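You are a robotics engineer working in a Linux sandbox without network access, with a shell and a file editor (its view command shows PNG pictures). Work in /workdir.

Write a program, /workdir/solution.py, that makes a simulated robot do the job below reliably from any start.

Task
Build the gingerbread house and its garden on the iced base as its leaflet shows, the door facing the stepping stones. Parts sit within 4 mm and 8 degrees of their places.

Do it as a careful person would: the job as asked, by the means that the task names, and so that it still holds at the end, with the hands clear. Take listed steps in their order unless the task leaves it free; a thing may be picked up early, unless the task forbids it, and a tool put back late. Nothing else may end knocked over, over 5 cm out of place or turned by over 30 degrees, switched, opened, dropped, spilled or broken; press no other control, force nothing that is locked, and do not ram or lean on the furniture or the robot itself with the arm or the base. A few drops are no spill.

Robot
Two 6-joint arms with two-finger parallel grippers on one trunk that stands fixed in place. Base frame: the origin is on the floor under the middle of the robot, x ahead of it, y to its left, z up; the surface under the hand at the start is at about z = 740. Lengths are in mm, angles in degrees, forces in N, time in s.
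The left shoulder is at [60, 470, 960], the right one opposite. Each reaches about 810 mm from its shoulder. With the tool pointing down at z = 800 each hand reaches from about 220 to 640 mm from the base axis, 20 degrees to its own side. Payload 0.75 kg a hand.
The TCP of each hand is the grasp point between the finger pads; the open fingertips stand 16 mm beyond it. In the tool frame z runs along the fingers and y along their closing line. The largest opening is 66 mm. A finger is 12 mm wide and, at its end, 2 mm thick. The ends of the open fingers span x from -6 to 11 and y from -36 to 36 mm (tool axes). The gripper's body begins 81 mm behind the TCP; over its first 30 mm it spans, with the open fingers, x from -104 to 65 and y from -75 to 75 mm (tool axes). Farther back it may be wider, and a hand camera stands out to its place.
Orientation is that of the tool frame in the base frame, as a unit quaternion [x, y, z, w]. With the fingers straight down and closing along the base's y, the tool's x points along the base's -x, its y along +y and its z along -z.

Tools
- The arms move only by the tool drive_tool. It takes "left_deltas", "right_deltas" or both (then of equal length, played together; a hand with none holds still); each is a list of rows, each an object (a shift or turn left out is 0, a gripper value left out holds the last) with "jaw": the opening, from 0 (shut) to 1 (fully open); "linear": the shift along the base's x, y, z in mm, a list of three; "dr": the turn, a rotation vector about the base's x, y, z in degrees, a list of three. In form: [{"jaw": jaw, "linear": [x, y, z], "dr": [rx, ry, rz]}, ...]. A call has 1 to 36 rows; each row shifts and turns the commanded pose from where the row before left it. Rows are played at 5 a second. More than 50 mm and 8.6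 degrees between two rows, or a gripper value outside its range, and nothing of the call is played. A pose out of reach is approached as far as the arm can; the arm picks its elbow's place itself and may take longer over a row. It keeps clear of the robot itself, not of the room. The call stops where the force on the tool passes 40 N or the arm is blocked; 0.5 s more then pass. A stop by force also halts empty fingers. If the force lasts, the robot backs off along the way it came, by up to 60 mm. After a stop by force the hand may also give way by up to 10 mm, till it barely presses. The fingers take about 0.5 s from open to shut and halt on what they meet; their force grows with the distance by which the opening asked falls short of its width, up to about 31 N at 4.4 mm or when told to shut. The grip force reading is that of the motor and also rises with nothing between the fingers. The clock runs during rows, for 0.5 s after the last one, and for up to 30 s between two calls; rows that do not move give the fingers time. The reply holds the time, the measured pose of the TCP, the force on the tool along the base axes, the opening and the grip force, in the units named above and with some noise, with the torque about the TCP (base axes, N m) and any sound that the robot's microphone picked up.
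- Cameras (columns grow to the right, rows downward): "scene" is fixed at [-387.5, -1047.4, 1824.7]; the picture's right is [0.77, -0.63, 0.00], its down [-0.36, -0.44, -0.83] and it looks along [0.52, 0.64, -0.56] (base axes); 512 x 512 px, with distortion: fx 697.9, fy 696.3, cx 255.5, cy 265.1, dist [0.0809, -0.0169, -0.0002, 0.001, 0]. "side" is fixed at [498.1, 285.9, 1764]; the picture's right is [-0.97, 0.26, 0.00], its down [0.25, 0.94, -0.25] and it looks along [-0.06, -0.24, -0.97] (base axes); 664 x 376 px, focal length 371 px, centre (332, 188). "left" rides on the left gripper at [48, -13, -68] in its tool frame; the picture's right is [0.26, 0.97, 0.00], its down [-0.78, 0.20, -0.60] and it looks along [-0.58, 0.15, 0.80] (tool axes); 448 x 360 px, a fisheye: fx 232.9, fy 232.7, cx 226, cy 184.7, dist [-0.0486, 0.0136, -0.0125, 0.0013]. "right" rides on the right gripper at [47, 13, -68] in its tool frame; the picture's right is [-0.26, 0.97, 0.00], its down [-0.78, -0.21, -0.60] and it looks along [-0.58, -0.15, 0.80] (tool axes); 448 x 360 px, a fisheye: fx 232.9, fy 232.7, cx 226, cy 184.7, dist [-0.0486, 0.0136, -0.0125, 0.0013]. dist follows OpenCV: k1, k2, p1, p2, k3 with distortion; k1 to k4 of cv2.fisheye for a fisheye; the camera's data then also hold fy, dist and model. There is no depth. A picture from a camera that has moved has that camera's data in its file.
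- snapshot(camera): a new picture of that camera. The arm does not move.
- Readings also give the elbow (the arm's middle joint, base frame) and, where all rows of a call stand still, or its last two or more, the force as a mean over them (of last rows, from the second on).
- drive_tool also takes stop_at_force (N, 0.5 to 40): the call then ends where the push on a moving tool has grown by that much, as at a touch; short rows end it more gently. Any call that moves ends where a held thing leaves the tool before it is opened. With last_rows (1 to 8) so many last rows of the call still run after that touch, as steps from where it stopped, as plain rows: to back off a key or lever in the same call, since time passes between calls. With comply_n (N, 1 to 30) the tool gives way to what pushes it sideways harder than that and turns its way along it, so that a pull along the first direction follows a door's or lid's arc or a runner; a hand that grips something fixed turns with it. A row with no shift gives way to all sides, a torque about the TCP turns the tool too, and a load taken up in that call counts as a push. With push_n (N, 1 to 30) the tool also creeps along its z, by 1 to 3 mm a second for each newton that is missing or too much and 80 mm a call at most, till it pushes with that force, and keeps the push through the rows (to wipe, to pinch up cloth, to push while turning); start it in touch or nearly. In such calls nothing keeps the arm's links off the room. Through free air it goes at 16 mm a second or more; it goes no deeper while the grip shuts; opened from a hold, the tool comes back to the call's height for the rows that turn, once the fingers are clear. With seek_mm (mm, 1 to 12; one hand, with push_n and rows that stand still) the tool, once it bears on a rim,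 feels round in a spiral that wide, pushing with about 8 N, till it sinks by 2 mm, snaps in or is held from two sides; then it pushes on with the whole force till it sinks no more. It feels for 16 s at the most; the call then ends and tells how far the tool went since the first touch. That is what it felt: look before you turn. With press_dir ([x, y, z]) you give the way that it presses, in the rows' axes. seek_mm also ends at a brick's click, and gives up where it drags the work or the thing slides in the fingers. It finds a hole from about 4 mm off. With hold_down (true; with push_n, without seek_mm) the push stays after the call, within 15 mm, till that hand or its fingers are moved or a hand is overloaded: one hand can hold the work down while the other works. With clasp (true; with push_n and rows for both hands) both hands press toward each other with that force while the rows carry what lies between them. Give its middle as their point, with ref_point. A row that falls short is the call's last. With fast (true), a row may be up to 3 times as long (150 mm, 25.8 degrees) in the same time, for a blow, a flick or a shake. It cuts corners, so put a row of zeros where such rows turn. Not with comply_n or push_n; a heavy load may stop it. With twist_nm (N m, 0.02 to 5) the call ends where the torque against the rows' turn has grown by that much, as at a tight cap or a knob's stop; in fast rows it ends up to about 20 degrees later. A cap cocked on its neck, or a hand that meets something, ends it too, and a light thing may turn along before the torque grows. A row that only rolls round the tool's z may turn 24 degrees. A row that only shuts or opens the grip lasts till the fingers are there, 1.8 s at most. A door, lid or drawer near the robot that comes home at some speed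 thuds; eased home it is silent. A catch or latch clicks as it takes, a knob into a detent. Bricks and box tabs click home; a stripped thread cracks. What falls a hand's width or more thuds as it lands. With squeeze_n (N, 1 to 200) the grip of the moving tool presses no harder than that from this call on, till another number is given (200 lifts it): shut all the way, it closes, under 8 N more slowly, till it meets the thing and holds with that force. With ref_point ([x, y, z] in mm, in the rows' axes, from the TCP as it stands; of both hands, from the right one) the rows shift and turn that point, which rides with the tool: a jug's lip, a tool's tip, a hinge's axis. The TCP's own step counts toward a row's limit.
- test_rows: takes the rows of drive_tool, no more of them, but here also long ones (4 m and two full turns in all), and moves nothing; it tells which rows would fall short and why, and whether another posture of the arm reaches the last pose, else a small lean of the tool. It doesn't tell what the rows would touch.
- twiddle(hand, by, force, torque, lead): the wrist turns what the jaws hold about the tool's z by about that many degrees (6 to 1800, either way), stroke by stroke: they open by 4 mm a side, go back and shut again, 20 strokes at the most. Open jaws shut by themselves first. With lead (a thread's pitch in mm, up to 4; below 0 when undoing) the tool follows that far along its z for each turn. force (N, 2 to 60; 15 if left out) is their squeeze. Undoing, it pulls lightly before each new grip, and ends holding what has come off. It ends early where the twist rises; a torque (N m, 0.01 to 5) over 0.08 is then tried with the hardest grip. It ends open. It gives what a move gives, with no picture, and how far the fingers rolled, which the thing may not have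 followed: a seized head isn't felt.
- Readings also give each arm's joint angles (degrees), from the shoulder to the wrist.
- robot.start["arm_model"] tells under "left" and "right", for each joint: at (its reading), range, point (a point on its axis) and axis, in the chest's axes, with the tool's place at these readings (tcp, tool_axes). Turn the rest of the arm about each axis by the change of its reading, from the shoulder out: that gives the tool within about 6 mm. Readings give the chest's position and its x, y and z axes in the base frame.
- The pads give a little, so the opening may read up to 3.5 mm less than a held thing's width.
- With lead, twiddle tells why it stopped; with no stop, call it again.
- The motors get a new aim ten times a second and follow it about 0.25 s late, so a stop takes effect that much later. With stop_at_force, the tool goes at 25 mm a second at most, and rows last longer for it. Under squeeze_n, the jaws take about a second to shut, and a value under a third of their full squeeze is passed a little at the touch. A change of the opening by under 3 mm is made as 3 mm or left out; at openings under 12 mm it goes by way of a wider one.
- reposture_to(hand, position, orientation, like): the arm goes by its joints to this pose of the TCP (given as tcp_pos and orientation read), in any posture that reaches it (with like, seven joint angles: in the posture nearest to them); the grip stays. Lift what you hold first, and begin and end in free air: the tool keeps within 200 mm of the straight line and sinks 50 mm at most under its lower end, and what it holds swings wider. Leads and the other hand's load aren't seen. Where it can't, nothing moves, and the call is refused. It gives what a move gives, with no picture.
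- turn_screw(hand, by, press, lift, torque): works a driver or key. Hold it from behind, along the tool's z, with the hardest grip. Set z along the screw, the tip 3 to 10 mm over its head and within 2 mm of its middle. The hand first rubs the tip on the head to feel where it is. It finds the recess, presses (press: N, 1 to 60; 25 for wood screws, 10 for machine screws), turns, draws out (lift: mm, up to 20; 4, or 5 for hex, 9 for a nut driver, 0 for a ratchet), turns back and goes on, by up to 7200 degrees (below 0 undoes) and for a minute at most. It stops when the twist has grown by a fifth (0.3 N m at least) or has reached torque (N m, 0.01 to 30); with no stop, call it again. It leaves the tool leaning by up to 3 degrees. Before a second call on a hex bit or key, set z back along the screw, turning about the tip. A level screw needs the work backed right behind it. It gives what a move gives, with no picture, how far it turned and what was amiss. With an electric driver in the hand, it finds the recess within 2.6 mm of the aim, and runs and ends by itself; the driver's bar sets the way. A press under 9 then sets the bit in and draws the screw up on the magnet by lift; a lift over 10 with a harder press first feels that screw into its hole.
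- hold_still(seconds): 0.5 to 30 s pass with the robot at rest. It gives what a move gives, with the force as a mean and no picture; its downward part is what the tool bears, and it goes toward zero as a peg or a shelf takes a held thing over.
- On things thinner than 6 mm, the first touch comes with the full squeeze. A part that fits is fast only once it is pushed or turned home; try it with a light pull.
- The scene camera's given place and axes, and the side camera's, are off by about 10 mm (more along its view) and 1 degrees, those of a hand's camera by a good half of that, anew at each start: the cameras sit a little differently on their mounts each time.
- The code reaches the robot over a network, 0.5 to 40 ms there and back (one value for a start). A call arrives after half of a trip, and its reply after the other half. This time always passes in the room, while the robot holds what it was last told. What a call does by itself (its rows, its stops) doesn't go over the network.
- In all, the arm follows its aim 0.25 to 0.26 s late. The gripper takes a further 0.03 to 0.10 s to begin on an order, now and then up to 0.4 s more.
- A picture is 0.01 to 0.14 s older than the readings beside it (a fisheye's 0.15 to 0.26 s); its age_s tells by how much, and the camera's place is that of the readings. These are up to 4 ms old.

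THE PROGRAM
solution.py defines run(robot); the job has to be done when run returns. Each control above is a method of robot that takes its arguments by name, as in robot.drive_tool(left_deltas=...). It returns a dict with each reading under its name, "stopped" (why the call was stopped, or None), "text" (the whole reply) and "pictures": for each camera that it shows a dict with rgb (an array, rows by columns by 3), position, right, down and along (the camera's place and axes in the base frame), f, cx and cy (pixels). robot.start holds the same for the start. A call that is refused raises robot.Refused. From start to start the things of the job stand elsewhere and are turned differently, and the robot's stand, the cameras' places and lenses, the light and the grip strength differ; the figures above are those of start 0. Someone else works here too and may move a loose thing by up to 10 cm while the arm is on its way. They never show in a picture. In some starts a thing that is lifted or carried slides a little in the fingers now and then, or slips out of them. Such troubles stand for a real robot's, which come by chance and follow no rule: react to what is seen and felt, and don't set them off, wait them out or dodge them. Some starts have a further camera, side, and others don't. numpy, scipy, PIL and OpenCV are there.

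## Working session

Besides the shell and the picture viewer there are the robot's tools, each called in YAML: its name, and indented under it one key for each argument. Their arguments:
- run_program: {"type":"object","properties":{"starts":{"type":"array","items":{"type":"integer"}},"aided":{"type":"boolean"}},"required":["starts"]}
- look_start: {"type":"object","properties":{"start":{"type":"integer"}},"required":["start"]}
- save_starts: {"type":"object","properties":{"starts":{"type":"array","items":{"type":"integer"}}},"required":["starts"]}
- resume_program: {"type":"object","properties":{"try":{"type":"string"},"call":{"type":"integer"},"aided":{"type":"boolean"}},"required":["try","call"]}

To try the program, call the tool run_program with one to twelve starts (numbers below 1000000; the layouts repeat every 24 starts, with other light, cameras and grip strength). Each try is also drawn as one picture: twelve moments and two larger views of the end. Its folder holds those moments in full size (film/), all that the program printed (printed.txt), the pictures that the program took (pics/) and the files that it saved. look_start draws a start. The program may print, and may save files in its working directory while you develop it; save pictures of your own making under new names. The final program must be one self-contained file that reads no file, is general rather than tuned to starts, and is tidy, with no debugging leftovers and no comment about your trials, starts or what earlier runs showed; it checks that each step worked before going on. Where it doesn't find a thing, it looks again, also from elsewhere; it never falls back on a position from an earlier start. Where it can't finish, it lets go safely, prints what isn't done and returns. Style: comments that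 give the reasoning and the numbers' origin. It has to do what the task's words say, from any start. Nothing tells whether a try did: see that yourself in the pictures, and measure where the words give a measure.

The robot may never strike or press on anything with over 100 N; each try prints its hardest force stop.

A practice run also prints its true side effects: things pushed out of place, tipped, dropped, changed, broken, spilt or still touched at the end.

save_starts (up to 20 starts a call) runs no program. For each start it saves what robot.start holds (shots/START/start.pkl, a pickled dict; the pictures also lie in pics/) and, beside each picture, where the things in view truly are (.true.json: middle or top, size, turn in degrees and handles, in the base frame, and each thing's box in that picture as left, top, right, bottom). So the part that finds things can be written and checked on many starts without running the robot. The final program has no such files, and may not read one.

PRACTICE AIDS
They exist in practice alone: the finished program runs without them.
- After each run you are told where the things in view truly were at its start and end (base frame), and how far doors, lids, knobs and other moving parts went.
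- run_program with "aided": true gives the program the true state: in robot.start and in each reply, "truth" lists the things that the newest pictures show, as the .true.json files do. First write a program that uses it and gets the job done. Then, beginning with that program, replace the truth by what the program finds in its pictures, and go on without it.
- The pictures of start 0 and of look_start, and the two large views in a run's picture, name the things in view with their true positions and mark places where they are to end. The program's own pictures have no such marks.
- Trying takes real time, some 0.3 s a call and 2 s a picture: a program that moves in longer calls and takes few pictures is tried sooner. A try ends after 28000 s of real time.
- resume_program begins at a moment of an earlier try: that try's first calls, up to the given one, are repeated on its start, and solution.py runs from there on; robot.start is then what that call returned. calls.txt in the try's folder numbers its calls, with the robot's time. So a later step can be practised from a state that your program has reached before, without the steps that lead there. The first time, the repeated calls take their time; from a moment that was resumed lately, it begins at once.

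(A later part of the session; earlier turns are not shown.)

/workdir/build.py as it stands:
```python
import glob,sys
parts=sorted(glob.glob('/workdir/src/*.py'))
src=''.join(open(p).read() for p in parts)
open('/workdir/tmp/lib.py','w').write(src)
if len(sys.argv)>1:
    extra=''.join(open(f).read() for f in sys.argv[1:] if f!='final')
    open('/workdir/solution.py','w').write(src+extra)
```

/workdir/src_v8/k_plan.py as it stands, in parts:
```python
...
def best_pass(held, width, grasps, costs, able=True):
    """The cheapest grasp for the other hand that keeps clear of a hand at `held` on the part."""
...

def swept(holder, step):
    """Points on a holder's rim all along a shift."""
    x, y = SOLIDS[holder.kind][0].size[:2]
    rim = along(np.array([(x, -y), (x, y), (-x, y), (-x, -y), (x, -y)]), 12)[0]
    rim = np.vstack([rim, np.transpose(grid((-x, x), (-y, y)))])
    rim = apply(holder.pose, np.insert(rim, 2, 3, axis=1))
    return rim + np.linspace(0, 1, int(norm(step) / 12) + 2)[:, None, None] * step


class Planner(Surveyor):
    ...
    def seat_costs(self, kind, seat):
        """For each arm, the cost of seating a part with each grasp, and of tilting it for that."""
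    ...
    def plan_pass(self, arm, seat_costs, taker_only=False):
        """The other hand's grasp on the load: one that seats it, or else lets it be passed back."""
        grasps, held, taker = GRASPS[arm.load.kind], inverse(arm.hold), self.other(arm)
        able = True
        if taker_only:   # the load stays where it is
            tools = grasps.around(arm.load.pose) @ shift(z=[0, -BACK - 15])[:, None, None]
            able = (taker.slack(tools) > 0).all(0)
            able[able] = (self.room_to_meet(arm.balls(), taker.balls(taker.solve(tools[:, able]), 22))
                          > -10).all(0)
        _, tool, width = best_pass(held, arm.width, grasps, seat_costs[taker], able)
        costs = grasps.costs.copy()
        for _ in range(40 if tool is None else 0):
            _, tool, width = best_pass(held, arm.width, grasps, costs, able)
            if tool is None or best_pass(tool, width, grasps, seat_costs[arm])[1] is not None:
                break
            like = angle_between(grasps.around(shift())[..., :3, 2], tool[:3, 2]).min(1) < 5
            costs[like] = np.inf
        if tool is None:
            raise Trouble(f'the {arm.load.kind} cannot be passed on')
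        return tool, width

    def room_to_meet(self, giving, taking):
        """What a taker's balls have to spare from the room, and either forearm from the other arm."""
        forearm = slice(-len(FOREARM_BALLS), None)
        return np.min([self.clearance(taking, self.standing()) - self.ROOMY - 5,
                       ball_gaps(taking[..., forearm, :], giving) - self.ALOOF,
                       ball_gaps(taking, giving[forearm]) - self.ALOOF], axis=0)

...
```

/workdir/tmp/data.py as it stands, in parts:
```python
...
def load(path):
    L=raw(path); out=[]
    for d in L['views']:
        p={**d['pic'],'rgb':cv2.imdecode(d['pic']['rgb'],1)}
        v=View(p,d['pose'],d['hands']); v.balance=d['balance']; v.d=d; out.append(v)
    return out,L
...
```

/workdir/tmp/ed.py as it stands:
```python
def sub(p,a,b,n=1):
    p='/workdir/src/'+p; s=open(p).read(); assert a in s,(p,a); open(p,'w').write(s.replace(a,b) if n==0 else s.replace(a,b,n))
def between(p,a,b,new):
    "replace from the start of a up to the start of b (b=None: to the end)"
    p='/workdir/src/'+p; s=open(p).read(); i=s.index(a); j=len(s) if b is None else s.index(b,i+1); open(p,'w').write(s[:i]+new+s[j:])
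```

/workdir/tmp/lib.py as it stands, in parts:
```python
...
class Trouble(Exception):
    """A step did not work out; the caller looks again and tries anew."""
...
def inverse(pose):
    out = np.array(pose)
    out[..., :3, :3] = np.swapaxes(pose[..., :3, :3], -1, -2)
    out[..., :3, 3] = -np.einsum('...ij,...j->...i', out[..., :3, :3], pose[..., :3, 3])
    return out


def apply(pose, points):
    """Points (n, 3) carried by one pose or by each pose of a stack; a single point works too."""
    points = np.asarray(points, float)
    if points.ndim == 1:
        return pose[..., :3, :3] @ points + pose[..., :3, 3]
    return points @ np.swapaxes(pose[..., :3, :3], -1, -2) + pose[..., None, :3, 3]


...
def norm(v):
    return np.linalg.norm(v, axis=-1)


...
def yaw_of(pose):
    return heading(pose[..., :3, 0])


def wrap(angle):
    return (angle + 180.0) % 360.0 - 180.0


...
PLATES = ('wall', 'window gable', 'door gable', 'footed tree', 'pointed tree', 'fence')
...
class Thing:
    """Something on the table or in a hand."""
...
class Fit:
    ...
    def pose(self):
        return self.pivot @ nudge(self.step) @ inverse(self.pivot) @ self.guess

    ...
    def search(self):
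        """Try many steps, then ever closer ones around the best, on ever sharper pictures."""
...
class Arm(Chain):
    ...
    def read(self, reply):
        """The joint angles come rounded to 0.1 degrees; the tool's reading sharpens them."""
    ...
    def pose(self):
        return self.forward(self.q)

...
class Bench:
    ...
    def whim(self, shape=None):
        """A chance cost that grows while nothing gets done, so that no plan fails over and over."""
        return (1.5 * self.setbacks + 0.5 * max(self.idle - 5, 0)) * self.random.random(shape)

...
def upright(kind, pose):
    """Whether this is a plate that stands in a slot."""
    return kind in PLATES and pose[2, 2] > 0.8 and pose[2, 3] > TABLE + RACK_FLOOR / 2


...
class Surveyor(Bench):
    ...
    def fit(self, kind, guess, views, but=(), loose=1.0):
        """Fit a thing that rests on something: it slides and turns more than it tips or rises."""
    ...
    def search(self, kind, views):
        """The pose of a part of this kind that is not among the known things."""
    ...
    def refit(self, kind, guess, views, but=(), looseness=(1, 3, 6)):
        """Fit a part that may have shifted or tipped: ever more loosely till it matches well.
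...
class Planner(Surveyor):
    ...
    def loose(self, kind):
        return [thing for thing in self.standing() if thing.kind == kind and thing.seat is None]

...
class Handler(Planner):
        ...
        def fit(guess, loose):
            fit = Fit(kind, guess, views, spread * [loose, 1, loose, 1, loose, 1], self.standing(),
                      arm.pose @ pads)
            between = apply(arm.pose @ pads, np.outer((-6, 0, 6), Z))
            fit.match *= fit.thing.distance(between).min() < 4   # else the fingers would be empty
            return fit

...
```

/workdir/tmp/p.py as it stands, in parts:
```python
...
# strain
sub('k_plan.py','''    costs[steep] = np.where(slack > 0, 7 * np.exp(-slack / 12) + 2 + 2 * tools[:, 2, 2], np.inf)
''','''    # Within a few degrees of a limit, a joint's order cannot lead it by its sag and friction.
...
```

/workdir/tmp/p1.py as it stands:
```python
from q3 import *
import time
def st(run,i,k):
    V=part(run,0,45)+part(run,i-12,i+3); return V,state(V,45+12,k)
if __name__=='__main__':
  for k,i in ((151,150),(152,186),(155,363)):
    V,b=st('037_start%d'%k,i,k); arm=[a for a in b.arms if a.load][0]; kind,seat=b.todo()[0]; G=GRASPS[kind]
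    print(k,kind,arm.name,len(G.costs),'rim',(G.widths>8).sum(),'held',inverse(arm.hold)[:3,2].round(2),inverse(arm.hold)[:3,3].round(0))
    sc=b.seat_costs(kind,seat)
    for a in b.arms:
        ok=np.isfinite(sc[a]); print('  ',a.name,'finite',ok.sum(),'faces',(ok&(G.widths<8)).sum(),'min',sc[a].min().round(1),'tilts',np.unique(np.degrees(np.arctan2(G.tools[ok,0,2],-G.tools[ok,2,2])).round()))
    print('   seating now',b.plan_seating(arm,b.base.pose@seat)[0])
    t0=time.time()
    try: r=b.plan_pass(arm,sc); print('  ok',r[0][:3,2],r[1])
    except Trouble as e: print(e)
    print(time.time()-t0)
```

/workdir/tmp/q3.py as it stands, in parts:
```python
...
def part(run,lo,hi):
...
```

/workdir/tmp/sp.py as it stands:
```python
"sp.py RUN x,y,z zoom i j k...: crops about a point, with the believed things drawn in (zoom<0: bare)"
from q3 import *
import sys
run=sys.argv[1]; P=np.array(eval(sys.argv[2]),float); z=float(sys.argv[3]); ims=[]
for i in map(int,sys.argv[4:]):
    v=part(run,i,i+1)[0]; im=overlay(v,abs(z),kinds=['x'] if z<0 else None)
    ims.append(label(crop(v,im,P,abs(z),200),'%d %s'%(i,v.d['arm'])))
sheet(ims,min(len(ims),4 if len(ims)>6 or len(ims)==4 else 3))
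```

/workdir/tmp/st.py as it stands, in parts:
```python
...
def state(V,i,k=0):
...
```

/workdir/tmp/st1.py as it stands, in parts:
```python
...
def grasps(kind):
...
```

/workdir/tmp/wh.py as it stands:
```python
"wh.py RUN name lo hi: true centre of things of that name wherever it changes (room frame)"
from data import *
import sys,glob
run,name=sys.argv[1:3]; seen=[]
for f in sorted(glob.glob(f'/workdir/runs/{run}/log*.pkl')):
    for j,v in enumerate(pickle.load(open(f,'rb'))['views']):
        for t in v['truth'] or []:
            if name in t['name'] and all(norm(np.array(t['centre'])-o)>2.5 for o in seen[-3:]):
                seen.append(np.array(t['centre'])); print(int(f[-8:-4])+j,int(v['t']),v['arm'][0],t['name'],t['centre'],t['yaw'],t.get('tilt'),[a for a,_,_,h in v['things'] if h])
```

```bash
cd /workdir/tmp; cat > f1.py <<'EOF'
from ed import *
sub('k_plan.py','''def swept(holder, step):''','''def relayed(grasps, costs):
    """For a sample of the good grasps: the cost of passing a part on to a hand with these costs."""
    totals = np.full(len(costs), np.inf)
    for row in np.random.default_rng(0).permutation(np.flatnonzero(grasps.costs < 3))[:150]:
        totals[row] = grasps.costs[row] + best_pass(grasps.tools[row], grasps.widths[row], grasps,
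                                                    costs)[0]
    return totals


def swept(holder, step):''')
between('k_plan.py','''        _, tool, width = best_pass(held, arm.width, grasps, seat_costs[taker], able)''','''    def room_to_meet''','''        for passes, last in enumerate((taker, arm, taker)):
            costs = seat_costs[last]
            for _ in range(passes):
                costs = relayed(grasps, costs)
            _, tool, width = best_pass(held, arm.width, grasps, costs, able)
            if tool is not None:
                return tool, width
        _, tool, width = best_pass(held, arm.width, grasps, grasps.costs + self.whim(len(costs)), able)
        if tool is None:
            raise Trouble(f'the {arm.load.kind} cannot be passed on')
        return tool, width

''')
sub('k_plan.py','''"""The other hand's grasp on the load: one that seats it, or else lets it be passed back."""''','''"""The other hand's grasp on the load: one that leads to its seat in the fewest passes."""''')
EOF
python3 f1.py; cd ..; python3 build.py; cd tmp; python3 p1.py
```

```text
151 footed tree left 726 rim 36 held [-0.34 -0.   -0.94] [ 2.  0. 35.]
   left finite 0 faces 0 min inf tilts []
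   right finite 18 faces 18 min 10.8 tilts [-20. -10.  20.]
   seating now inf
  ok [0.64 0.   0.77] 6.0
1.4620988368988037
152 pointed tree left 592 rim 18 held [ 0.64 -0.   -0.77] [-6. -0. 57.]
   left finite 0 faces 0 min inf tilts []
   right finite 8 faces 8 min 3.9 tilts [-30. -20.]
   seating now inf
  ok [-0.5   0.   -0.87] 6.0
0.0016934871673583984
155 fence left 890 rim 344 held [-0.17 -0.   -0.98] [ 6. -0. 36.]
   left finite 0 faces 0 min inf tilts []
   right finite 32 faces 30 min 4.4 tilts [-20. -10.   0.  10.  20.]
   seating now inf
  ok [ 0.98 -0.   -0.17] 6.0
1.7241759300231934
```

```bash
cd /workdir/tmp; (python3 p3.py 0 > p3a.txt &  python3 p3.py 1 > p3b.txt; wait); cat p3a.txt p3b.txt; grep -n "footed\|pointed" ../runs/037_start146/note.txt | cut -c1-150 | head -40
```

```text
136 206 [ -2.1   0.9  -1.5   0.    0.6 121. ]
146 182 [ -5.4  -0.8  -0.1  -1.    0.6 124. ]
146 188 [ -7.2  -0.4  -1.5  -0.1   0.6 152. ]
146 194 [ -7.9  -0.4  -0.   -0.5   0.7 146. ]
146 200 [ -5.1   0.6  -2.5   1.    0.6 136. ]
146 206 [ -6.8  -0.1  -1.6   0.5   0.7 127. ]
146 212 [ -6.7  -0.7  -0.6  -0.7   0.7 138. ]
31 rms [3.04 0.83 0.9  0.53] match [0.59 0.65 0.72] count [103.  115.5 119. ]
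137 176 [ -0.1   0.   -6.5  -0.4   0.8 108. ]
141 236 [  2.2   1.9   1.5   0.9   0.8 146. ]
145 202 [ -0.5   1.9  -3.1   1.5   0.6 104. ]
28 rms [0.74 0.94 1.48 0.5 ] match [0.64 0.7  0.73] count [106.05 113.75 128.  ]
156:[2044 1069 149] inspect footed tree [418. 274. 778.]m0.14 n143 [-1.7 -0.4  0.3  3.   0.1  0.1]
160:[2084 1095 151] pick True footed tree [417. 273. 802.] left tilt 1 gap 4.1 slack 44
164:[2144 1120 154] lower footed tree left tilt 1 slack 43
177:[2221 1149 162] verify SEATED footed tree [265. 116. 783.]m0.28 n150 [-8.   1.1 -0.   0.2  0.1  1.2]
178:[2230 1155 163] inspect footed tree [376. 363. 776.]m0.63 n83 [-0.1 -0.1  0.2 -0.1  0.1  0. ]
182:[2269 1182 165] pick True footed tree [377. 365. 803.] left tilt 9 gap 4.1 slack 38
185:[2323 1208 168] lower footed tree left tilt 3 slack 40
195:[2429 1237 176] verify SEATED footed tree [341. 114. 783.]m0.30 n135 [-3.1 -1.1  0.  -1.7 -0.4  1.9]
196:[2438 1243 177] inspect pointed tree [418. 363. 782.]m0.74 n56 [ 0.5 -0.5  0.4 -0.2  0.  -0.3]
200:[2476 1264 179] pick True pointed tree [418. 363. 809.] left tilt 21 gap 3.8 slack 40
205:[2515 1282 182] lower pointed tree left tilt 21 slack 40
216:[2584 1304 188] lower pointed tree left tilt 20 slack 39
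227:[2651 1326 194] lower pointed tree left tilt 20 slack 39
238:[2720 1348 200] lower pointed tree left tilt 20 slack 40
249:[2790 1373 206] lower pointed tree left tilt 19 slack 40
260:[2863 1398 212] lower pointed tree left tilt 20 slack 40
273:[2963 1428 220] step TROUBLE the footed tree has been knocked [('step', 2801), ('build_in', 2766), ('seat', 2512), ('watch', 2432)]
277:[3136 1508 232] verify SEATED footed tree [340. 116. 783.]m0.19 n214 [-3.2  0.7 -0.8  0.2 -0.4 -0.9]
278:[3176 1527 235] verify UNSEATED footed tree [277. 113. 781.]m0.76 n152 [ -0.5  -0.1  -0.  -17.5   1.2   0.6]
298:[3418 1640 241] step TROUBLE no footed tree can be reached [('step', 2801), ('build_in', 2777), ('take', 2679)]
303:[3559 1735 254] verify SEATED footed tree [341. 115. 783.]m0.20 n207 [ 0.6 -0.2 -0.4 -4.9  0.6  1. ]
315:[3622 1777 258] inspect footed tree [275. 112. 782.]m0.86 n78 [ 1.5 -0.9  0.2  1.2 -0.9 -1. ]
319:[3662 1797 260] pick True footed tree [276. 111. 803.] left tilt 27 gap 3.6 slack 43
324:[3703 1814 263] lower footed tree left tilt 17 slack 28
335:[3824 1849 271] verify SEATED footed tree [265. 116. 783.]m0.28 n152 [-6.7  0.  -0.5 -1.6 -0.4  2.6]
336:[3846 1861 273] inspect pointed tree [462. 255. 780.]m0.67 n119 [-0.2  0.2  0.3  0.1  0.1 -0.4]
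340:[3882 1885 275] pick True pointed tree [461. 252. 799.] left tilt 11 gap 3.1 slack 38
353:[4091 1981 282] lower pointed tree left tilt 22 slack 39
367:[4183 2011 290] lower pointed tree left tilt 22 slack 38
381:[4280 2043 298] lower pointed tree left tilt 22 slack 38
393:[4369 2075 306] verify SEATED pointed tree [266. 112. 795.]m0.63 n140 [-0.6  1.2  0.5 -0.   0.4  0.1]
394:[4377 2080 307] inspect pointed tree [381. 272. 780.]m0.12 n57 [-0.6 -6.8 -0.2 -0.7  0.1  0. ]
398:[4418 2106 309] pick True pointed tree [379. 272. 809.] left tilt 20 gap 3.6 slack 27
401:[4458 2122 312] lower pointed tree left tilt 20 slack 31
412:[4531 2149 320] verify SEATED pointed tree [341. 114. 795.]m0.68 n146 [-1.  -0.6  0.3 -0.9  0.3  0.3]
611:[6694 3001 457] verify SEATED pointed tree [266. 114. 795.]m0.64 n166 [-0.   1.2  0.3 -1.6 -0.3 -0. ]
612:[6694 3001 457] verify SEATED pointed tree [341. 115. 795.]m0.64 n185 [ 0.9 -0.6  1.  -0.2  0.3  1.3]
613:[6694 3001 457] verify SEATED footed tree [341. 115. 783.]m0.20 n162 [-4.  -0.5 -0.3 -4.1 -1.1 -0.2]
614:[6694 3001 457] verify SEATED footed tree [266. 114. 783.]m0.34 n157 [-1.8 -1.1 -0.  -1.9 -0.9  1.2]
650:[6934 3090 473] verify SEATED pointed tree [266. 114. 795.]m0.55 n201 [-0.6  1.7  0.4 -1.3  0.1  0.3]
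```

```bash
cd /workdir/tmp; python3 wh.py 037_start146 footed | head -30; python3 sp.py 037_start146 265,116,800 -4 160 161 174 175 180 181 186 187; sed -n 164,216p ../runs/037_start146/note.txt | cut -c1-140
```

```text
0 22 l footed tree half [382.0, 362.0, 779.0] -89.0 0 []
0 22 l footed tree half [424.0, 273.0, 779.0] -89.0 0 []
150 1094 l footed tree half [423.0, 273.0, 802.0] -90.0 1 ['footed tree']
151 1106 l footed tree half [271.0, 114.0, 942.0] -89.0 0 ['footed tree']
152 1119 l footed tree half [381.0, 362.0, 779.0] -89.0 0 ['footed tree']
152 1119 l footed tree half [270.0, 114.0, 802.0] -90.0 1 ['footed tree']
154 1128 l footed tree half [270.0, 122.0, 790.0] -89.0 16 ['footed tree']
156 1135 l footed tree half [269.0, 114.0, 786.0] -89.0 1 ['footed tree']
157 1136 r footed tree half [381.0, 362.0, 779.0] -89.0 0 ['footed tree']
158 1140 l footed tree half [270.0, 113.0, 782.0] -89.0 0 ['footed tree']
164 1181 l footed tree half [382.0, 364.0, 804.0] -91.0 1 ['footed tree']
165 1190 l footed tree half [345.0, 118.0, 944.0] 91.0 1 ['footed tree']
166 1207 l footed tree half [346.0, 117.0, 813.0] 90.0 6 ['footed tree']
166 1207 l footed tree half [270.0, 113.0, 782.0] -89.0 0 ['footed tree']
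168 1216 l footed tree half [346.0, 109.0, 789.0] 91.0 18 ['footed tree']
170 1223 l footed tree half [346.0, 113.0, 784.0] 92.0 2 ['footed tree']
216 1418 l footed tree half [282.0, 112.0, 780.0] -89.0 26 ['pointed tree']
259 1797 l footed tree half [281.0, 113.0, 804.0] -88.0 19 ['footed tree']
260 1802 l footed tree half [268.0, 117.0, 943.0] -91.0 3 ['footed tree']
261 1812 l footed tree half [346.0, 113.0, 782.0] 91.0 0 ['footed tree']
261 1812 l footed tree half [270.0, 116.0, 808.0] -91.0 4 ['footed tree']
263 1825 l footed tree half [270.0, 107.0, 788.0] -92.0 17 ['footed tree']
265 1833 l footed tree half [270.0, 112.0, 785.0] -92.0 1 ['footed tree']
266 1834 r footed tree half [346.0, 113.0, 782.0] 91.0 0 ['footed tree']
267 1838 l footed tree half [271.0, 112.0, 781.0] -90.0 1 ['footed tree']
[2144 1120 154] lower footed tree left tilt 1 slack 43
[2150 1123 154]     aim [ 2.  0. 25.] err [-0.2  1.7  0.2  0.2  0.   0. ]
[2154 1125 154]     aim [ 2.  0. 16.] err [-0.4 -0.7 -1.  -0.1  0.1 -0.3]
[2159 1127 154]     aim [2. 0. 9.] err [-2.1 -1.4 -1.3 -0.1  0.5  0.2]
[2165 1129 156]   gauge v2  try0 m0.56 n96 [-0.4 -0.1 -1.6 -0.5 -2.4  0.2] AT [  1.3   0.9   9.7   0.8 -17.3   0.4]
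[2170 1131 156]     aim [-2.5  0.   9. ] err [ 2.2 -0.6  2.   0.1 -0.3 -0.1]
[2179 1134 156]     aim [-2. -0.  5.] err [ 2.1 -1.   0.5  0.  -0.3 -0.1]
[2188 1136 158] sight_base m0.87 n238 [0.2 0.2 0.2] | m0.91 n88 [-2.7  0.2  0.1] | m0.97 n147 [ 0.1 -0.3  1.1]
[2188 1136 158]   gauge v2  try0 m0.63 n75 [ 0.5 -0.4  1.6  0.2  2.3 -0.4] AT [-1.7 -2.   4.1 -0.6  2.   0.7]
[2196 1139 158]     aim [ 0.  0. -2.] err [ 0.5  0.2  1.6 -0.  -0.1  0.2]
[2206 1141 160] sight_base m0.85 n248 [0.2 0.  0.2] | m0.91 n91 [-2.6  0.  -0.1] | m0.95 n145 [-0.   0.   0.8]
[2206 1141 160]   gauge v2  try0 m0.66 n74 [-0.  -0.8 -0.4  0.5  1.7 -0.4] AT [-0.6 -0.7  0.3 -0.3  1.6  0.4]
[2221 1149 162] sight_base m0.85 n255 [-0.1  0.   0.4] | m0.99 n97 [-2.5 -0.   0.3] | m0.96 n147 [ 0.1 -0.1  1.1]
[2221 1149 162] verify SEATED footed tree [265. 116. 783.]m0.28 n150 [-8.   1.1 -0.   0.2  0.1  1.2]
[2230 1155 163] inspect footed tree [376. 363. 776.]m0.63 n83 [-0.1 -0.1  0.2 -0.1  0.1  0. ]
[2244 1167 164]   pregrasp m0.56 n66 [-1.3  2.   0.3 -0.1  0.1 -1.4]
[2261 1178 164]   closed 4.1/6 force 26.9 [-0.  -1.   0.9 -0.  -0.1  0. ]
[2269 1182 165]   gauge v1  try1 m0.55 n38 [-0.  -0.2 -3.7  0.5 -0.9  0.6] 
[2269 1182 165] pick True footed tree [377. 365. 803.] left tilt 9 gap 4.1 slack 38
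[2288 1191 166]   gauge v1  try2 m0.52 n36 [-0.1  0.7  6.4 -1.4 -6.4 -0.4] 
[2323 1208 168]   gauge v2  try0 m0.64 n92 [ 0.5 -0.8 -8.  -0.6  4.   0. ] 
[2323 1208 168] lower footed tree left tilt 3 slack 40
[2328 1211 168]     aim [ 2.  0. 25.] err [-0.3  0.7 -1.3  0.1  0.  -0.3]
[2332 1213 168]     aim [ 2.  0. 16.] err [-0.3  0.4 -0.9  0.1  0.   0.1]
[2339 1216 168]     aim [2. 0. 9.] err [ 1.4 -0.3  0.3 -0.1 -0.1  0.3]
[2350 1218 170]   gauge v2  try0 m0.73 n81 [-0.2 -0.8  0.6  0.5  0.6  1.2] AT [  3.5   0.4   8.8   1.1 -16.2  -0.7]
[2359 1220 170]     aim [-2.5  0.   9. ] err [ 0.9  0.  -0.5 -0.1 -0.2 -0. ]
[2374 1223 170]     aim [-2. -0.  5.] err [ 0.4 -0.1 -2.7 -0.  -0.2  0.2]
[2384 1225 172]   gauge v2  try0 m0.62 n69 [ 0.2 -0.6 -0.7  0.1  1.3  0.4] AT [-0.2 -0.2  2.9 -0.3 -1.5  1.1]
[2395 1227 172]     aim [-0. -0. -2.] err [-0.3 -0.7  2.4 -0.2 -0.2 -0. ]
[2407 1229 174]   gauge v2  try0 m0.60 n72 [-0.3 -0.6 -0.2  0.3  0.4  0.3] AT [-0.3 -0.4  0.6  0.  -0.6  0.1]
[2429 1237 176] verify SEATED footed tree [341. 114. 783.]m0.30 n135 [-3.1 -1.1  0.  -1.7 -0.4  1.9]
[2438 1243 177] inspect pointed tree [418. 363. 782.]m0.74 n56 [ 0.5 -0.5  0.4 -0.2  0.  -0.3]
[2446 1248 178]   pregrasp m0.27 n61 [-11.5  -0.6   0.    4.5  -0.8  -0.3]
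[2466 1260 178]   closed 4.2/6 force 29.7 [-0.4 -0.1 -1.  -0.1 -0.1 -0.1]
[2476 1264 179]   gauge v1  try0 m0.51 n50 [ 0.3  0.2 -2.5 -1.5 -0.5 -0.4] 
[2476 1264 179] pick True pointed tree [418. 363. 809.] left tilt 21 gap 3.8 slack 40
[2492 1270 180] sight_base m0.52 n55 [-0.7 -0.1 -0. ] | m0.52 n57 [ 0.  -0.  -0.1]
[2492 1270 180]   gauge v1  try0 m0.61 n50 [ 0.4  0.  -0.9 -1.7 -0.2 -0.6] 
[2515 1282 182] sight_base m0.54 n67 [-1.5  2.8  0.1] | m0.32 n30 [-0.2  1.7  0. ] | m0.98 n46 [ 0.1 -0.3  0.3]
[2515 1282 182]   gauge v2  try0 m0.57 n129 [-2.4  1.   2.3 -0.5  0.2 -0. ] 
[2515 1282 182] lower pointed tree left tilt 21 slack 40
[2520 1284 182]     aim [ 0. -0. 70.] err [ 1.4  0.2 -0.1  0.1 -0.2  0. ]
[2524 1286 182]     aim [ 0. -0. 61.] err [ 0.5 -1.1  0.3 -0.1  0.   0.1]
[2528 1288 182]     aim [ 0. -0. 54.] err [ 0.4 -0.6 -0.3  0.1  0.1  0. ]
[2534 1290 184] sight_base m0.60 n74 [-0.6  0.2  0.1] | m0.29 n32 [0.  1.6 0.1] | m0.98 n44 [ 0.2 -0.1  0.2]
[2534 1290 184]   gauge v2  try0 m0.61 n126 [-0.2  0.7 -0.2 -0.8 -0.1 -0.1] AT [ 0.5 -1.4 53.8  0.4 -0.1  0.5]
[2543 1294 184]     aim [ 0. -0. 25.] err [ 1.   0.4  1.9 -0.  -0.2 -0. ]
[2557 1296 186] sight_base m0.63 n70 [ 0.7 -0.4  0. ] | m0.20 n38 [0.  1.4 0. ] | m0.96 n46 [ 0.2 -0.2  0.1]
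[2558 1296 186]   gauge v2  try0 m0.53 n115 [ 0.   0.6 -0.5 -0.9 -0.2 -0.2] AT [ 1.2  1.2 27.5  0.1 -0.3 -0.4]
[2583 1304 188] sight_base m0.59 n79 [-0.8  0.2  0.1] | m0.33 n36 [0.2 1.5 0.1] | m0.95 n44 [ 0.2 -0.2  0.2]
[2584 1304 188]   gauge v2  try0 m0.60 n131 [ 0.1  0.6  0.6 -0.9  0.6 -0.4] 
[2584 1304 188] lower pointed tree left tilt 20 slack 39
```

View /workdir/tmp/a.png

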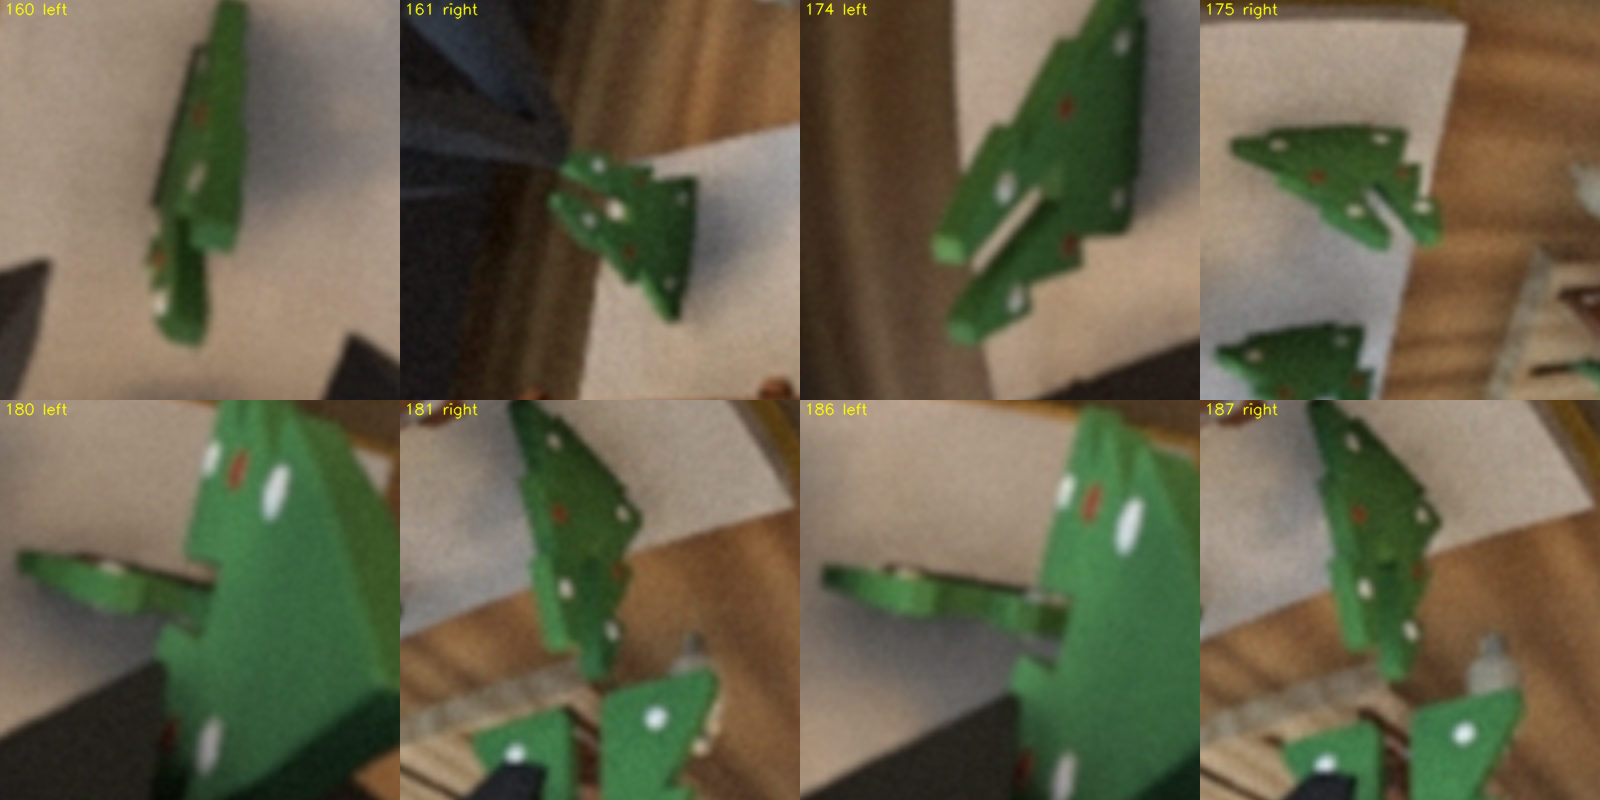

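```bash
cd /workdir/tmp; cat > p4.py <<'EOF'
from q3 import *
V=part('037_start146',150,215)
for j,v in enumerate(V):
    i=150+j
    if i not in (152,153,160,161,166,167,174,175,179,180,181,182,183,184,185,186,187,188,189,192,193,198,199,204,205): continue
    d=v.d; out=[]
    for name,kind in (('base','base'),('footed','footed tree'),('pointed','pointed tree')):
        for t in d['truth']:
            if name in t['name']:
                c=np.array(t['centre']); P=min([S.Thing(k,p) for k,p,_,_ in d['things'] if k==kind],key=lambda x:norm(x.centre-c))
                if c[1]<200: out.append('%s %s%s'%(name,(P.centre-c).round(1),' yaw %.1f/%.1f'%(yaw_of(P.pose),t.get('turn',t.get('yaw',0))) if name=='base' else ''))
    print(i,d['arm'][0],*out)
print(d['truth'][0])
EOF
python3 p4.py; python3 sp.py 037_start146 300,90,770 1 179 180 181
```

```text
152 l base [-3.9 -0.1  0.1] yaw 90.9/91.0 footed [-4.5 -0.8  1.5]
153 r base [-3.9 -0.1  0.1] yaw 90.9/91.0 footed [-4.5 -0.8  1.5]
160 l base [-4.5  2.3  0.1] yaw 90.6/91.0 footed [-4.5  2.7  0.6]
161 r base [-4.5  2.3  0.1] yaw 90.6/91.0 footed [-4.5  2.7  0.6]
166 l base [-3.9  0.9  0.1] yaw 90.7/91.0 footed [-4.2 -1.2 -6.6] footed [-4.   1.2  0.6]
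167 r base [-3.9  0.9  0.1] yaw 90.7/91.0 footed [-4.2 -1.2 -6.6] footed [-4.   1.2  0.6]
174 l base [-4.7 -0.8  0.1] yaw 90.7/91.0 footed [-4.8  0.4  0.6] footed [-4.8  0.5  0.6]
175 r base [-4.7 -0.8  0.1] yaw 90.7/91.0 footed [-4.8  0.4  0.6] footed [-4.8  0.5  0.6]
179 l base [-4.8 -0.5  0.1] yaw 90.7/91.0 footed [-4.9  0.7  0.6] footed [-4.9  0.8  0.6] pointed [-4.4 -0.1  3.2]
180 l base [-5.5 -0.6  0.1] yaw 90.8/91.0 footed [-5.8  0.7  0.6] footed [-5.7  0.6  0.6] pointed [-4.  -0.6  3.8]
181 r base [-5.5 -0.6  0.1] yaw 90.8/91.0 footed [-5.8  0.7  0.6] footed [-5.7  0.6  0.6] pointed [-4.  -0.6  3.8]
182 l base [-7.   2.2  0.1] yaw 88.1/91.0 footed [-3.1  2.5  0.6] footed [-3.   6.   0.6] pointed [-2.6  0.4  0.8]
183 r base [-7.   2.2  0.1] yaw 88.1/91.0 footed [-3.1  2.5  0.6] footed [-3.   6.   0.6] pointed [-2.6  0.4  0.8]
184 l base [-7.7  2.4  0.1] yaw 87.6/91.0 footed [-2.9  2.5  0.6] footed [-2.8  6.7  0.6] pointed [-2.9  0.   1.2]
185 r base [-7.7  2.4  0.1] yaw 87.6/91.0 footed [-2.9  2.5  0.6] footed [-2.8  6.7  0.6] pointed [-2.9  0.   1.2]
186 l base [-7.   1.9  0.1] yaw 88.1/91.0 footed [-2.9  2.3  0.6] footed [-2.9  5.8  0.6] pointed [-2.7 -0.6  1.1]
187 r base [-7.   1.9  0.1] yaw 88.1/91.0 footed [-2.9  2.3  0.6] footed [-2.9  5.8  0.6] pointed [-2.7 -0.6  1.1]
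188 l base [-7.8  2.2  0.1] yaw 87.5/91.0 footed [-2.9  2.3  0.6] footed [-2.9  6.5 -0.4] pointed [-2.5 -0.1  0.6]
189 r base [-7.8  2.2  0.1] yaw 87.5/91.0 footed [-2.9  2.3  0.6] footed [-2.9  6.5 -0.4] pointed [-2.5 -0.1  0.6]
192 l base [-7.   1.6  0.1] yaw 88.2/91.0 footed [-3.2  2.   0.6] footed [-3.2  5.3  0.6] pointed [-3.1 -0.6  1.9]
193 r base [-7.   1.6  0.1] yaw 88.2/91.0 footed [-3.2  2.   0.6] footed [-3.2  5.3  0.6] pointed [-3.1 -0.6  1.9]
198 l base [-7.   1.6  0.1] yaw 88.2/91.0 footed [-3.2  2.   0.6] footed [-3.2  5.3  0.6] pointed [-2.6 -0.   1.8]
199 r base [-7.   1.6  0.1] yaw 88.2/91.0 footed [-3.2  2.   0.6] footed [-3.2  5.3  0.6] pointed [-2.6 -0.   0.8]
204 l base [-6.6  3.4  0.1] yaw 88.2/91.0 footed [-2.8  3.8  0.6] footed [-2.7  7.2  0.6] pointed [-2.6 -0.7  1.8]
205 r base [-6.6  3.4  0.1] yaw 88.2/91.0 footed [-2.8  3.8  0.6] footed [-2.7  7.2  0.6] pointed [-2.6  0.3  1.8]
{'name': 'iced base', 'centre': [329.0, 24.0, 749.0], 'size': [268.0, 200.0, 18.0], 'yaw': 91.0, 'tilt': 0, 'foot_top_z': [740.0, 758.0]}
```

View /workdir/tmp/a.png

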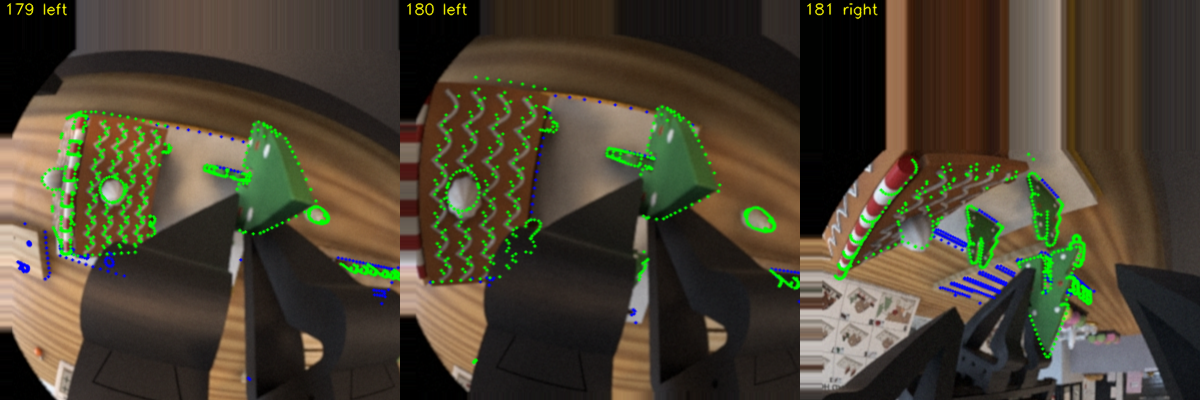

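```bash
cd /workdir/tmp; cat > p5.py <<'EOF'
"believed yaw of the base, against its median while the base truly stood still"
from lib import *
import glob,pickle,sys
allv=[]
for run in sorted(glob.glob('/workdir/runs/03[67]_*')):
    rows=[]; true=None
    for f in sorted(glob.glob(run+'/log*.pkl')):
        a=int(f[-8:-4])
        for j,d in enumerate(pickle.load(open(f,'rb'))['views']):
            t=[t for t in d['truth'] or [] if 'iced base' in t['name']]
            if t: true=(*t[0]['centre'][:2],t[0]['yaw'])
            b=[p for k,p,_,_ in d['things'] if k=='base']; held=[k for k,_,_,h in d['things'] if h]
            if b and true and any(s for _,_,s,_ in d['things']): rows.append((a+j,true,yaw_of(b[0]),held))
    Y=np.array([r[2] for r in rows]); Y=wrap(Y-Y[0]); T=np.array([r[1] for r in rows]); dev=np.zeros(len(Y))
    for i in range(len(Y)):
        same=(np.abs(T-T[i]).max(1)<=1); dev[i]=Y[i]-np.median(Y[same])
    big=[(rows[i][0],round(dev[i],1),*rows[i][3]) for i in range(len(Y)) if abs(dev[i])>1 and (i==0 or abs(dev[i]-dev[i-1])>0.5)]
    print(run[-3:],'rms %.2f'%np.sqrt((dev**2).mean()),len(set(r[1] for r in rows)),big[:8]); allv+=list(dev)
print(np.percentile(np.abs(allv),[50,90,97,99]))
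EOF
python3 p5.py
```

```text
134 rms 0.22 2 []
135 rms 0.14 2 []
136 rms 0.14 4 []
137 rms 0.11 2 []
138 rms 0.37 1 [(92, np.float64(-1.1), 'door gable'), (116, np.float64(-1.2), 'roof'), (291, np.float64(1.0), 'fence')]
139 rms 0.15 5 []
140 rms 0.10 2 []
141 rms 0.10 2 []
142 rms 0.09 1 []
143 rms 0.18 2 []
144 rms 0.13 1 []
145 rms 0.24 1 [(273, np.float64(-1.5))]
146 rms 1.05 3 [(182, np.float64(-2.6), 'pointed tree'), (184, np.float64(-3.1), 'pointed tree'), (188, np.float64(-3.2), 'pointed tree'), (192, np.float64(-2.5), 'pointed tree'), (194, np.float64(-3.8), 'pointed tree'), (196, np.float64(-3.2), 'pointed tree'), (198, np.float64(-2.5), 'pointed tree'), (200, np.float64(-1.7), 'pointed tree')]
147 rms 0.09 2 []Traceback (most recent call last):
  File "/workdir/tmp/p5.py", line 14, in <module>
    Y=np.array([r[2] for r in rows]); Y=wrap(Y-Y[0]); T=np.array([r[1] for r in rows]); dev=np.zeros(len(Y))
                                               ~^^^
IndexError: index 0 is out of bounds for axis 0 with size 0
```

```bash
cd /workdir/tmp; cat > p6.py <<'EOF'
"racked plates before the grasp: as inspected, and carried along with the rack, against the last look"
from q3 import *
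import sys,os
R=[]
for run in sorted(glob.glob('/workdir/runs/03[67]_*'))[int(sys.argv[1])::4]:
    run=run.split('/')[-1]; L=open(f'/workdir/runs/{run}/note.txt').read().split('\n')
    if not glob.glob(f'/workdir/runs/{run}/log_00[5-9]*') and not glob.glob(f'/workdir/runs/{run}/log_01*'): continue
    V0=part(run,28,40)
    for n,l in enumerate(L[1:],1):
        if 'pregrasp' not in l or 'inspect' not in L[n-1] or not any(k in L[n-1] for k in PLATES): continue
        i=int(l[1:].split(']')[0].split()[2]); V=part(run,i-5,i)
        if len(V)<5: continue
        b=state(V0+V,len(V0)+4,int(run[-3:])); kind=[k for k in PLATES if k in L[n-1]][0]
        c=np.array([float(x) for x in re.search(r'\[([-\d. ]+)\]m',L[n-1]).group(1).split()])
        t=min(b.loose(kind),key=lambda t:norm(t.centre-c))
        if not upright(kind,t.pose): continue
        r1=b.fit('rack',b.rack.pose,V[3:4],[b.rack]); r2=b.fit('rack',r1.pose,V[4:5],[b.rack])
        carried_=r2.pose@inverse(r1.pose)@t.pose; b.rack.pose=r2.pose
        f=max((b.refit(kind,g,V[4:5],[t],[1]) for g in(t.pose,carried_)),key=lambda f:f.match)
        e=[apply(inverse(f.pose),apply(g,t.middle))-t.middle for g in(t.pose,carried_)]
        print(run[-3:],i,kind[:6],'rack m%.2f n%d m%.2f n%d'%(r1.match,r1.count,r2.match,r2.count),'part m%.2f n%d'%(f.match,f.count),e[0].round(1),e[1].round(1),flush=True)
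        if f.match>.55 and f.count>25: R.append(np.r_[e[0],e[1]])
R=np.array(R); print(len(R),np.sqrt((R**2).mean(0)).round(2))
EOF
(timeout 550 python3 p6.py 0 > p6a.txt &  timeout 550 python3 p6.py 2 > p6b.txt; wait); grep -h fence p6a.txt p6b.txt; tail -qn1 p6a.txt p6b.txt; head -24 p6a.txt
```

```text
134 301 fence rack m0.82 n109 m0.84 n176 part m0.76 n38 [-0.1 -1.2  0.5] [ 0.5 -2.4  0.3]
134 342 fence rack m0.73 n143 m0.82 n274 part m0.87 n36 [-1.  -0.6 -0.2] [-1.2 -1.8 -0.1]
134 360 fence rack m0.95 n296 m0.73 n102 part m0.64 n22 [1.7 0.4 0.4] [1.2 1.  0.3]
138 257 fence rack m0.80 n113 m0.70 n209 part m0.86 n29 [0.7 2.1 0. ] [ 1.  -4.2 -0.6]
138 279 fence rack m0.62 n129 m0.79 n267 part m0.81 n36 [-0.8  1.8  1.3] [ 3.4 -2.2  0.1]
138 303 fence rack m0.73 n163 m0.73 n169 part m0.73 n36 [-2.5  1.2  0.5] [ 1.3 -3.9 -0.6]
142 290 fence rack m0.91 n116 m0.91 n177 part m0.81 n23 [-0.2  0.9 -0.2] [ 0.3  0.2 -0. ]
142 304 fence rack m0.97 n133 m0.86 n248 part m0.00 n0 [0. 0. 0.] [ 0.3 -0.7  0.3]
142 318 fence rack m0.98 n373 m0.83 n213 part m0.31 n37 [-21.2  -0.6  -0.7] [-20.7  -0.3  -0.4]
146 378 fence rack m0.92 n371 m0.81 n274 part m0.04 n39 [-3.5 -1.6 -0.1] [-3.2 -1.7  0.5]
146 395 fence rack m0.57 n140 m0.79 n199 part m0.70 n14 [ 0.6 -0.9 -0.2] [0.7 0.5 0.1]
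146 428 fence rack m0.85 n349 m0.72 n241 part m0.88 n18 [-0.1 -1.4  0. ] [ 0.6 -1.2  0.2]
150 291 fence rack m0.66 n109 m0.78 n165 part m0.62 n29 [ 0.5  0.7 -0. ] [0.2 2.1 0. ]
150 307 fence rack m0.64 n158 m0.82 n265 part m0.95 n11 [-0.7  0.2  0. ] [-0.1  1.7 -0.2]
150 323 fence rack m0.61 n162 m0.75 n242 part m0.83 n25 [-0.2  0.5 -0.3] [ 0.1  1.9 -0.2]
136 309 fence rack m0.84 n152 m1.00 n248 part m0.82 n37 [ 0.1 -0.7  0.7] [ 0.4 -1.7  0.1]
136 327 fence rack m0.67 n126 m0.79 n231 part m0.85 n34 [-0.5 -0.4  0.3] [ 0.1 -1.7 -0.5]
136 341 fence rack m0.93 n377 m0.91 n242 part m0.73 n27 [ 0.  -0.1  0.5] [0.8 1.  0.4]
140 280 fence rack m0.97 n327 m0.97 n288 part m0.77 n28 [-0.  -0.1  0.2] [-0.5 -1.2  0.3]
140 294 fence rack m0.91 n141 m0.87 n272 part m0.76 n23 [0.4 0.5 0.1] [0.4 1.7 0.7]
140 342 fence rack m0.92 n219 m0.50 n94 part m0.58 n33 [7.4 1.4 0.9] [8.1 2.3 0.4]
140 389 fence rack m0.92 n294 m0.67 n184 part m0.09 n34 [-5.8  0.6  1.2] [-5.3  0.   0.8]
140 418 fence rack m0.94 n212 m0.75 n123 part m0.08 n36 [ 2.9  0.  -0.6] [ 2.9 -0.6 -1.2]
144 442 fence rack m0.95 n114 m0.95 n155 part m0.83 n26 [-0.4  1.4 -0.3] [ 0.1  1.9 -0.3]
144 456 fence rack m0.88 n197 m0.93 n234 part m0.88 n17 [-0.   1.1 -0. ] [-0.4  0.8  0.1]
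144 470 fence rack m0.93 n147 m0.89 n215 part m1.00 n18 [0.3 1.3 0.1] [0.9 1.5 0.4]
154 43 wall rack m0.86 n185 m0.76 n165 part m0.69 n72 [-0.1  0.8 -0.1] [-1.4  0.3  0. ]
36 [1.37 0.9  0.61 1.54 1.   0.45]
134 47 wall rack m0.78 n179 m0.70 n138 part m0.66 n68 [ 0.3 -1.   0.1] [ 0.2 -0.1  0. ]
134 61 wall rack m0.82 n209 m0.83 n194 part m0.64 n71 [-0.  -1.2 -0.1] [ 1.1 -1.1 -0.2]
134 75 window rack m0.78 n196 m0.87 n232 part m0.73 n67 [-0.5 -1.1 -0.5] [-0.8  0.1 -0.5]
134 91 door g rack m0.95 n164 m0.86 n181 part m0.68 n62 [0.6 0.4 0.1] [ 1.2  0.4 -0.3]
134 163 footed rack m0.78 n241 m0.83 n218 part m0.52 n74 [-0.  -0.5 -0.2] [ 0.8 -0.3 -0.4]
134 179 footed rack m0.89 n323 m0.80 n220 part m0.47 n66 [ 0.6 -0.4 -0.4] [ 0.3 -0.  -0.4]
134 193 pointe rack m0.84 n210 m0.81 n245 part m0.79 n53 [0.7 1.1 0. ] [ 1.   0.1 -0.2]
134 215 pointe rack m0.87 n173 m0.78 n199 part m0.77 n61 [4.2 1.8 0.5] [ 4.1  0.9 -0. ]
134 301 fence rack m0.82 n109 m0.84 n176 part m0.76 n38 [-0.1 -1.2  0.5] [ 0.5 -2.4  0.3]
134 342 fence rack m0.73 n143 m0.82 n274 part m0.87 n36 [-1.  -0.6 -0.2] [-1.2 -1.8 -0.1]
134 360 fence rack m0.95 n296 m0.73 n102 part m0.64 n22 [1.7 0.4 0.4] [1.2 1.  0.3]
138 38 wall rack m0.80 n175 m0.47 n183 part m0.77 n71 [1.2 1.2 2.3] [ 1.5 -1.3  1.4]
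138 52 wall rack m0.62 n206 m0.54 n217 part m0.75 n70 [-0.3 -0.8  0.3] [-0.6  1.6 -0.8]
138 67 window rack m0.81 n203 m0.53 n214 part m0.86 n62 [ 1.  -0.6  0.3] [ 3.3  1.  -0.4]
138 84 door g rack m0.89 n289 m0.84 n268 part m0.85 n62 [-2.3 -1.  -0.9] [-2.1 -0.2 -0.4]
138 133 footed rack m0.86 n282 m0.84 n291 part m0.68 n62 [ 1.1 -1.2 -0. ] [ 1.5 -0.8 -1.1]
138 148 footed rack m0.84 n263 m0.73 n240 part m0.64 n65 [-1.4  0.8  0.7] [ 3.1 -3.5  0.9]
138 163 pointe rack m0.76 n289 m0.82 n206 part m0.74 n59 [ 4.3 -0.9  0.7] [ 1.8 -1.9 -0.2]
138 180 pointe rack m0.90 n306 m0.81 n207 part m0.74 n49 [ 1.8 -0.8 -0. ] [ 2.1 -0.1  0.3]
138 257 fence rack m0.80 n113 m0.70 n209 part m0.86 n29 [0.7 2.1 0. ] [ 1.  -4.2 -0.6]
138 279 fence rack m0.62 n129 m0.79 n267 part m0.81 n36 [-0.8  1.8  1.3] [ 3.4 -2.2  0.1]
138 303 fence rack m0.73 n163 m0.73 n169 part m0.73 n36 [-2.5  1.2  0.5] [ 1.3 -3.9 -0.6]
142 66 wall rack m0.82 n185 m0.90 n125 part m0.77 n69 [0.2 0.2 0.2] [2.6 1.4 0.4]
142 80 wall rack m0.85 n172 m0.81 n174 part m0.76 n71 [ 0.3 -0.   0.2] [-2.2  0.8  0.3]
```

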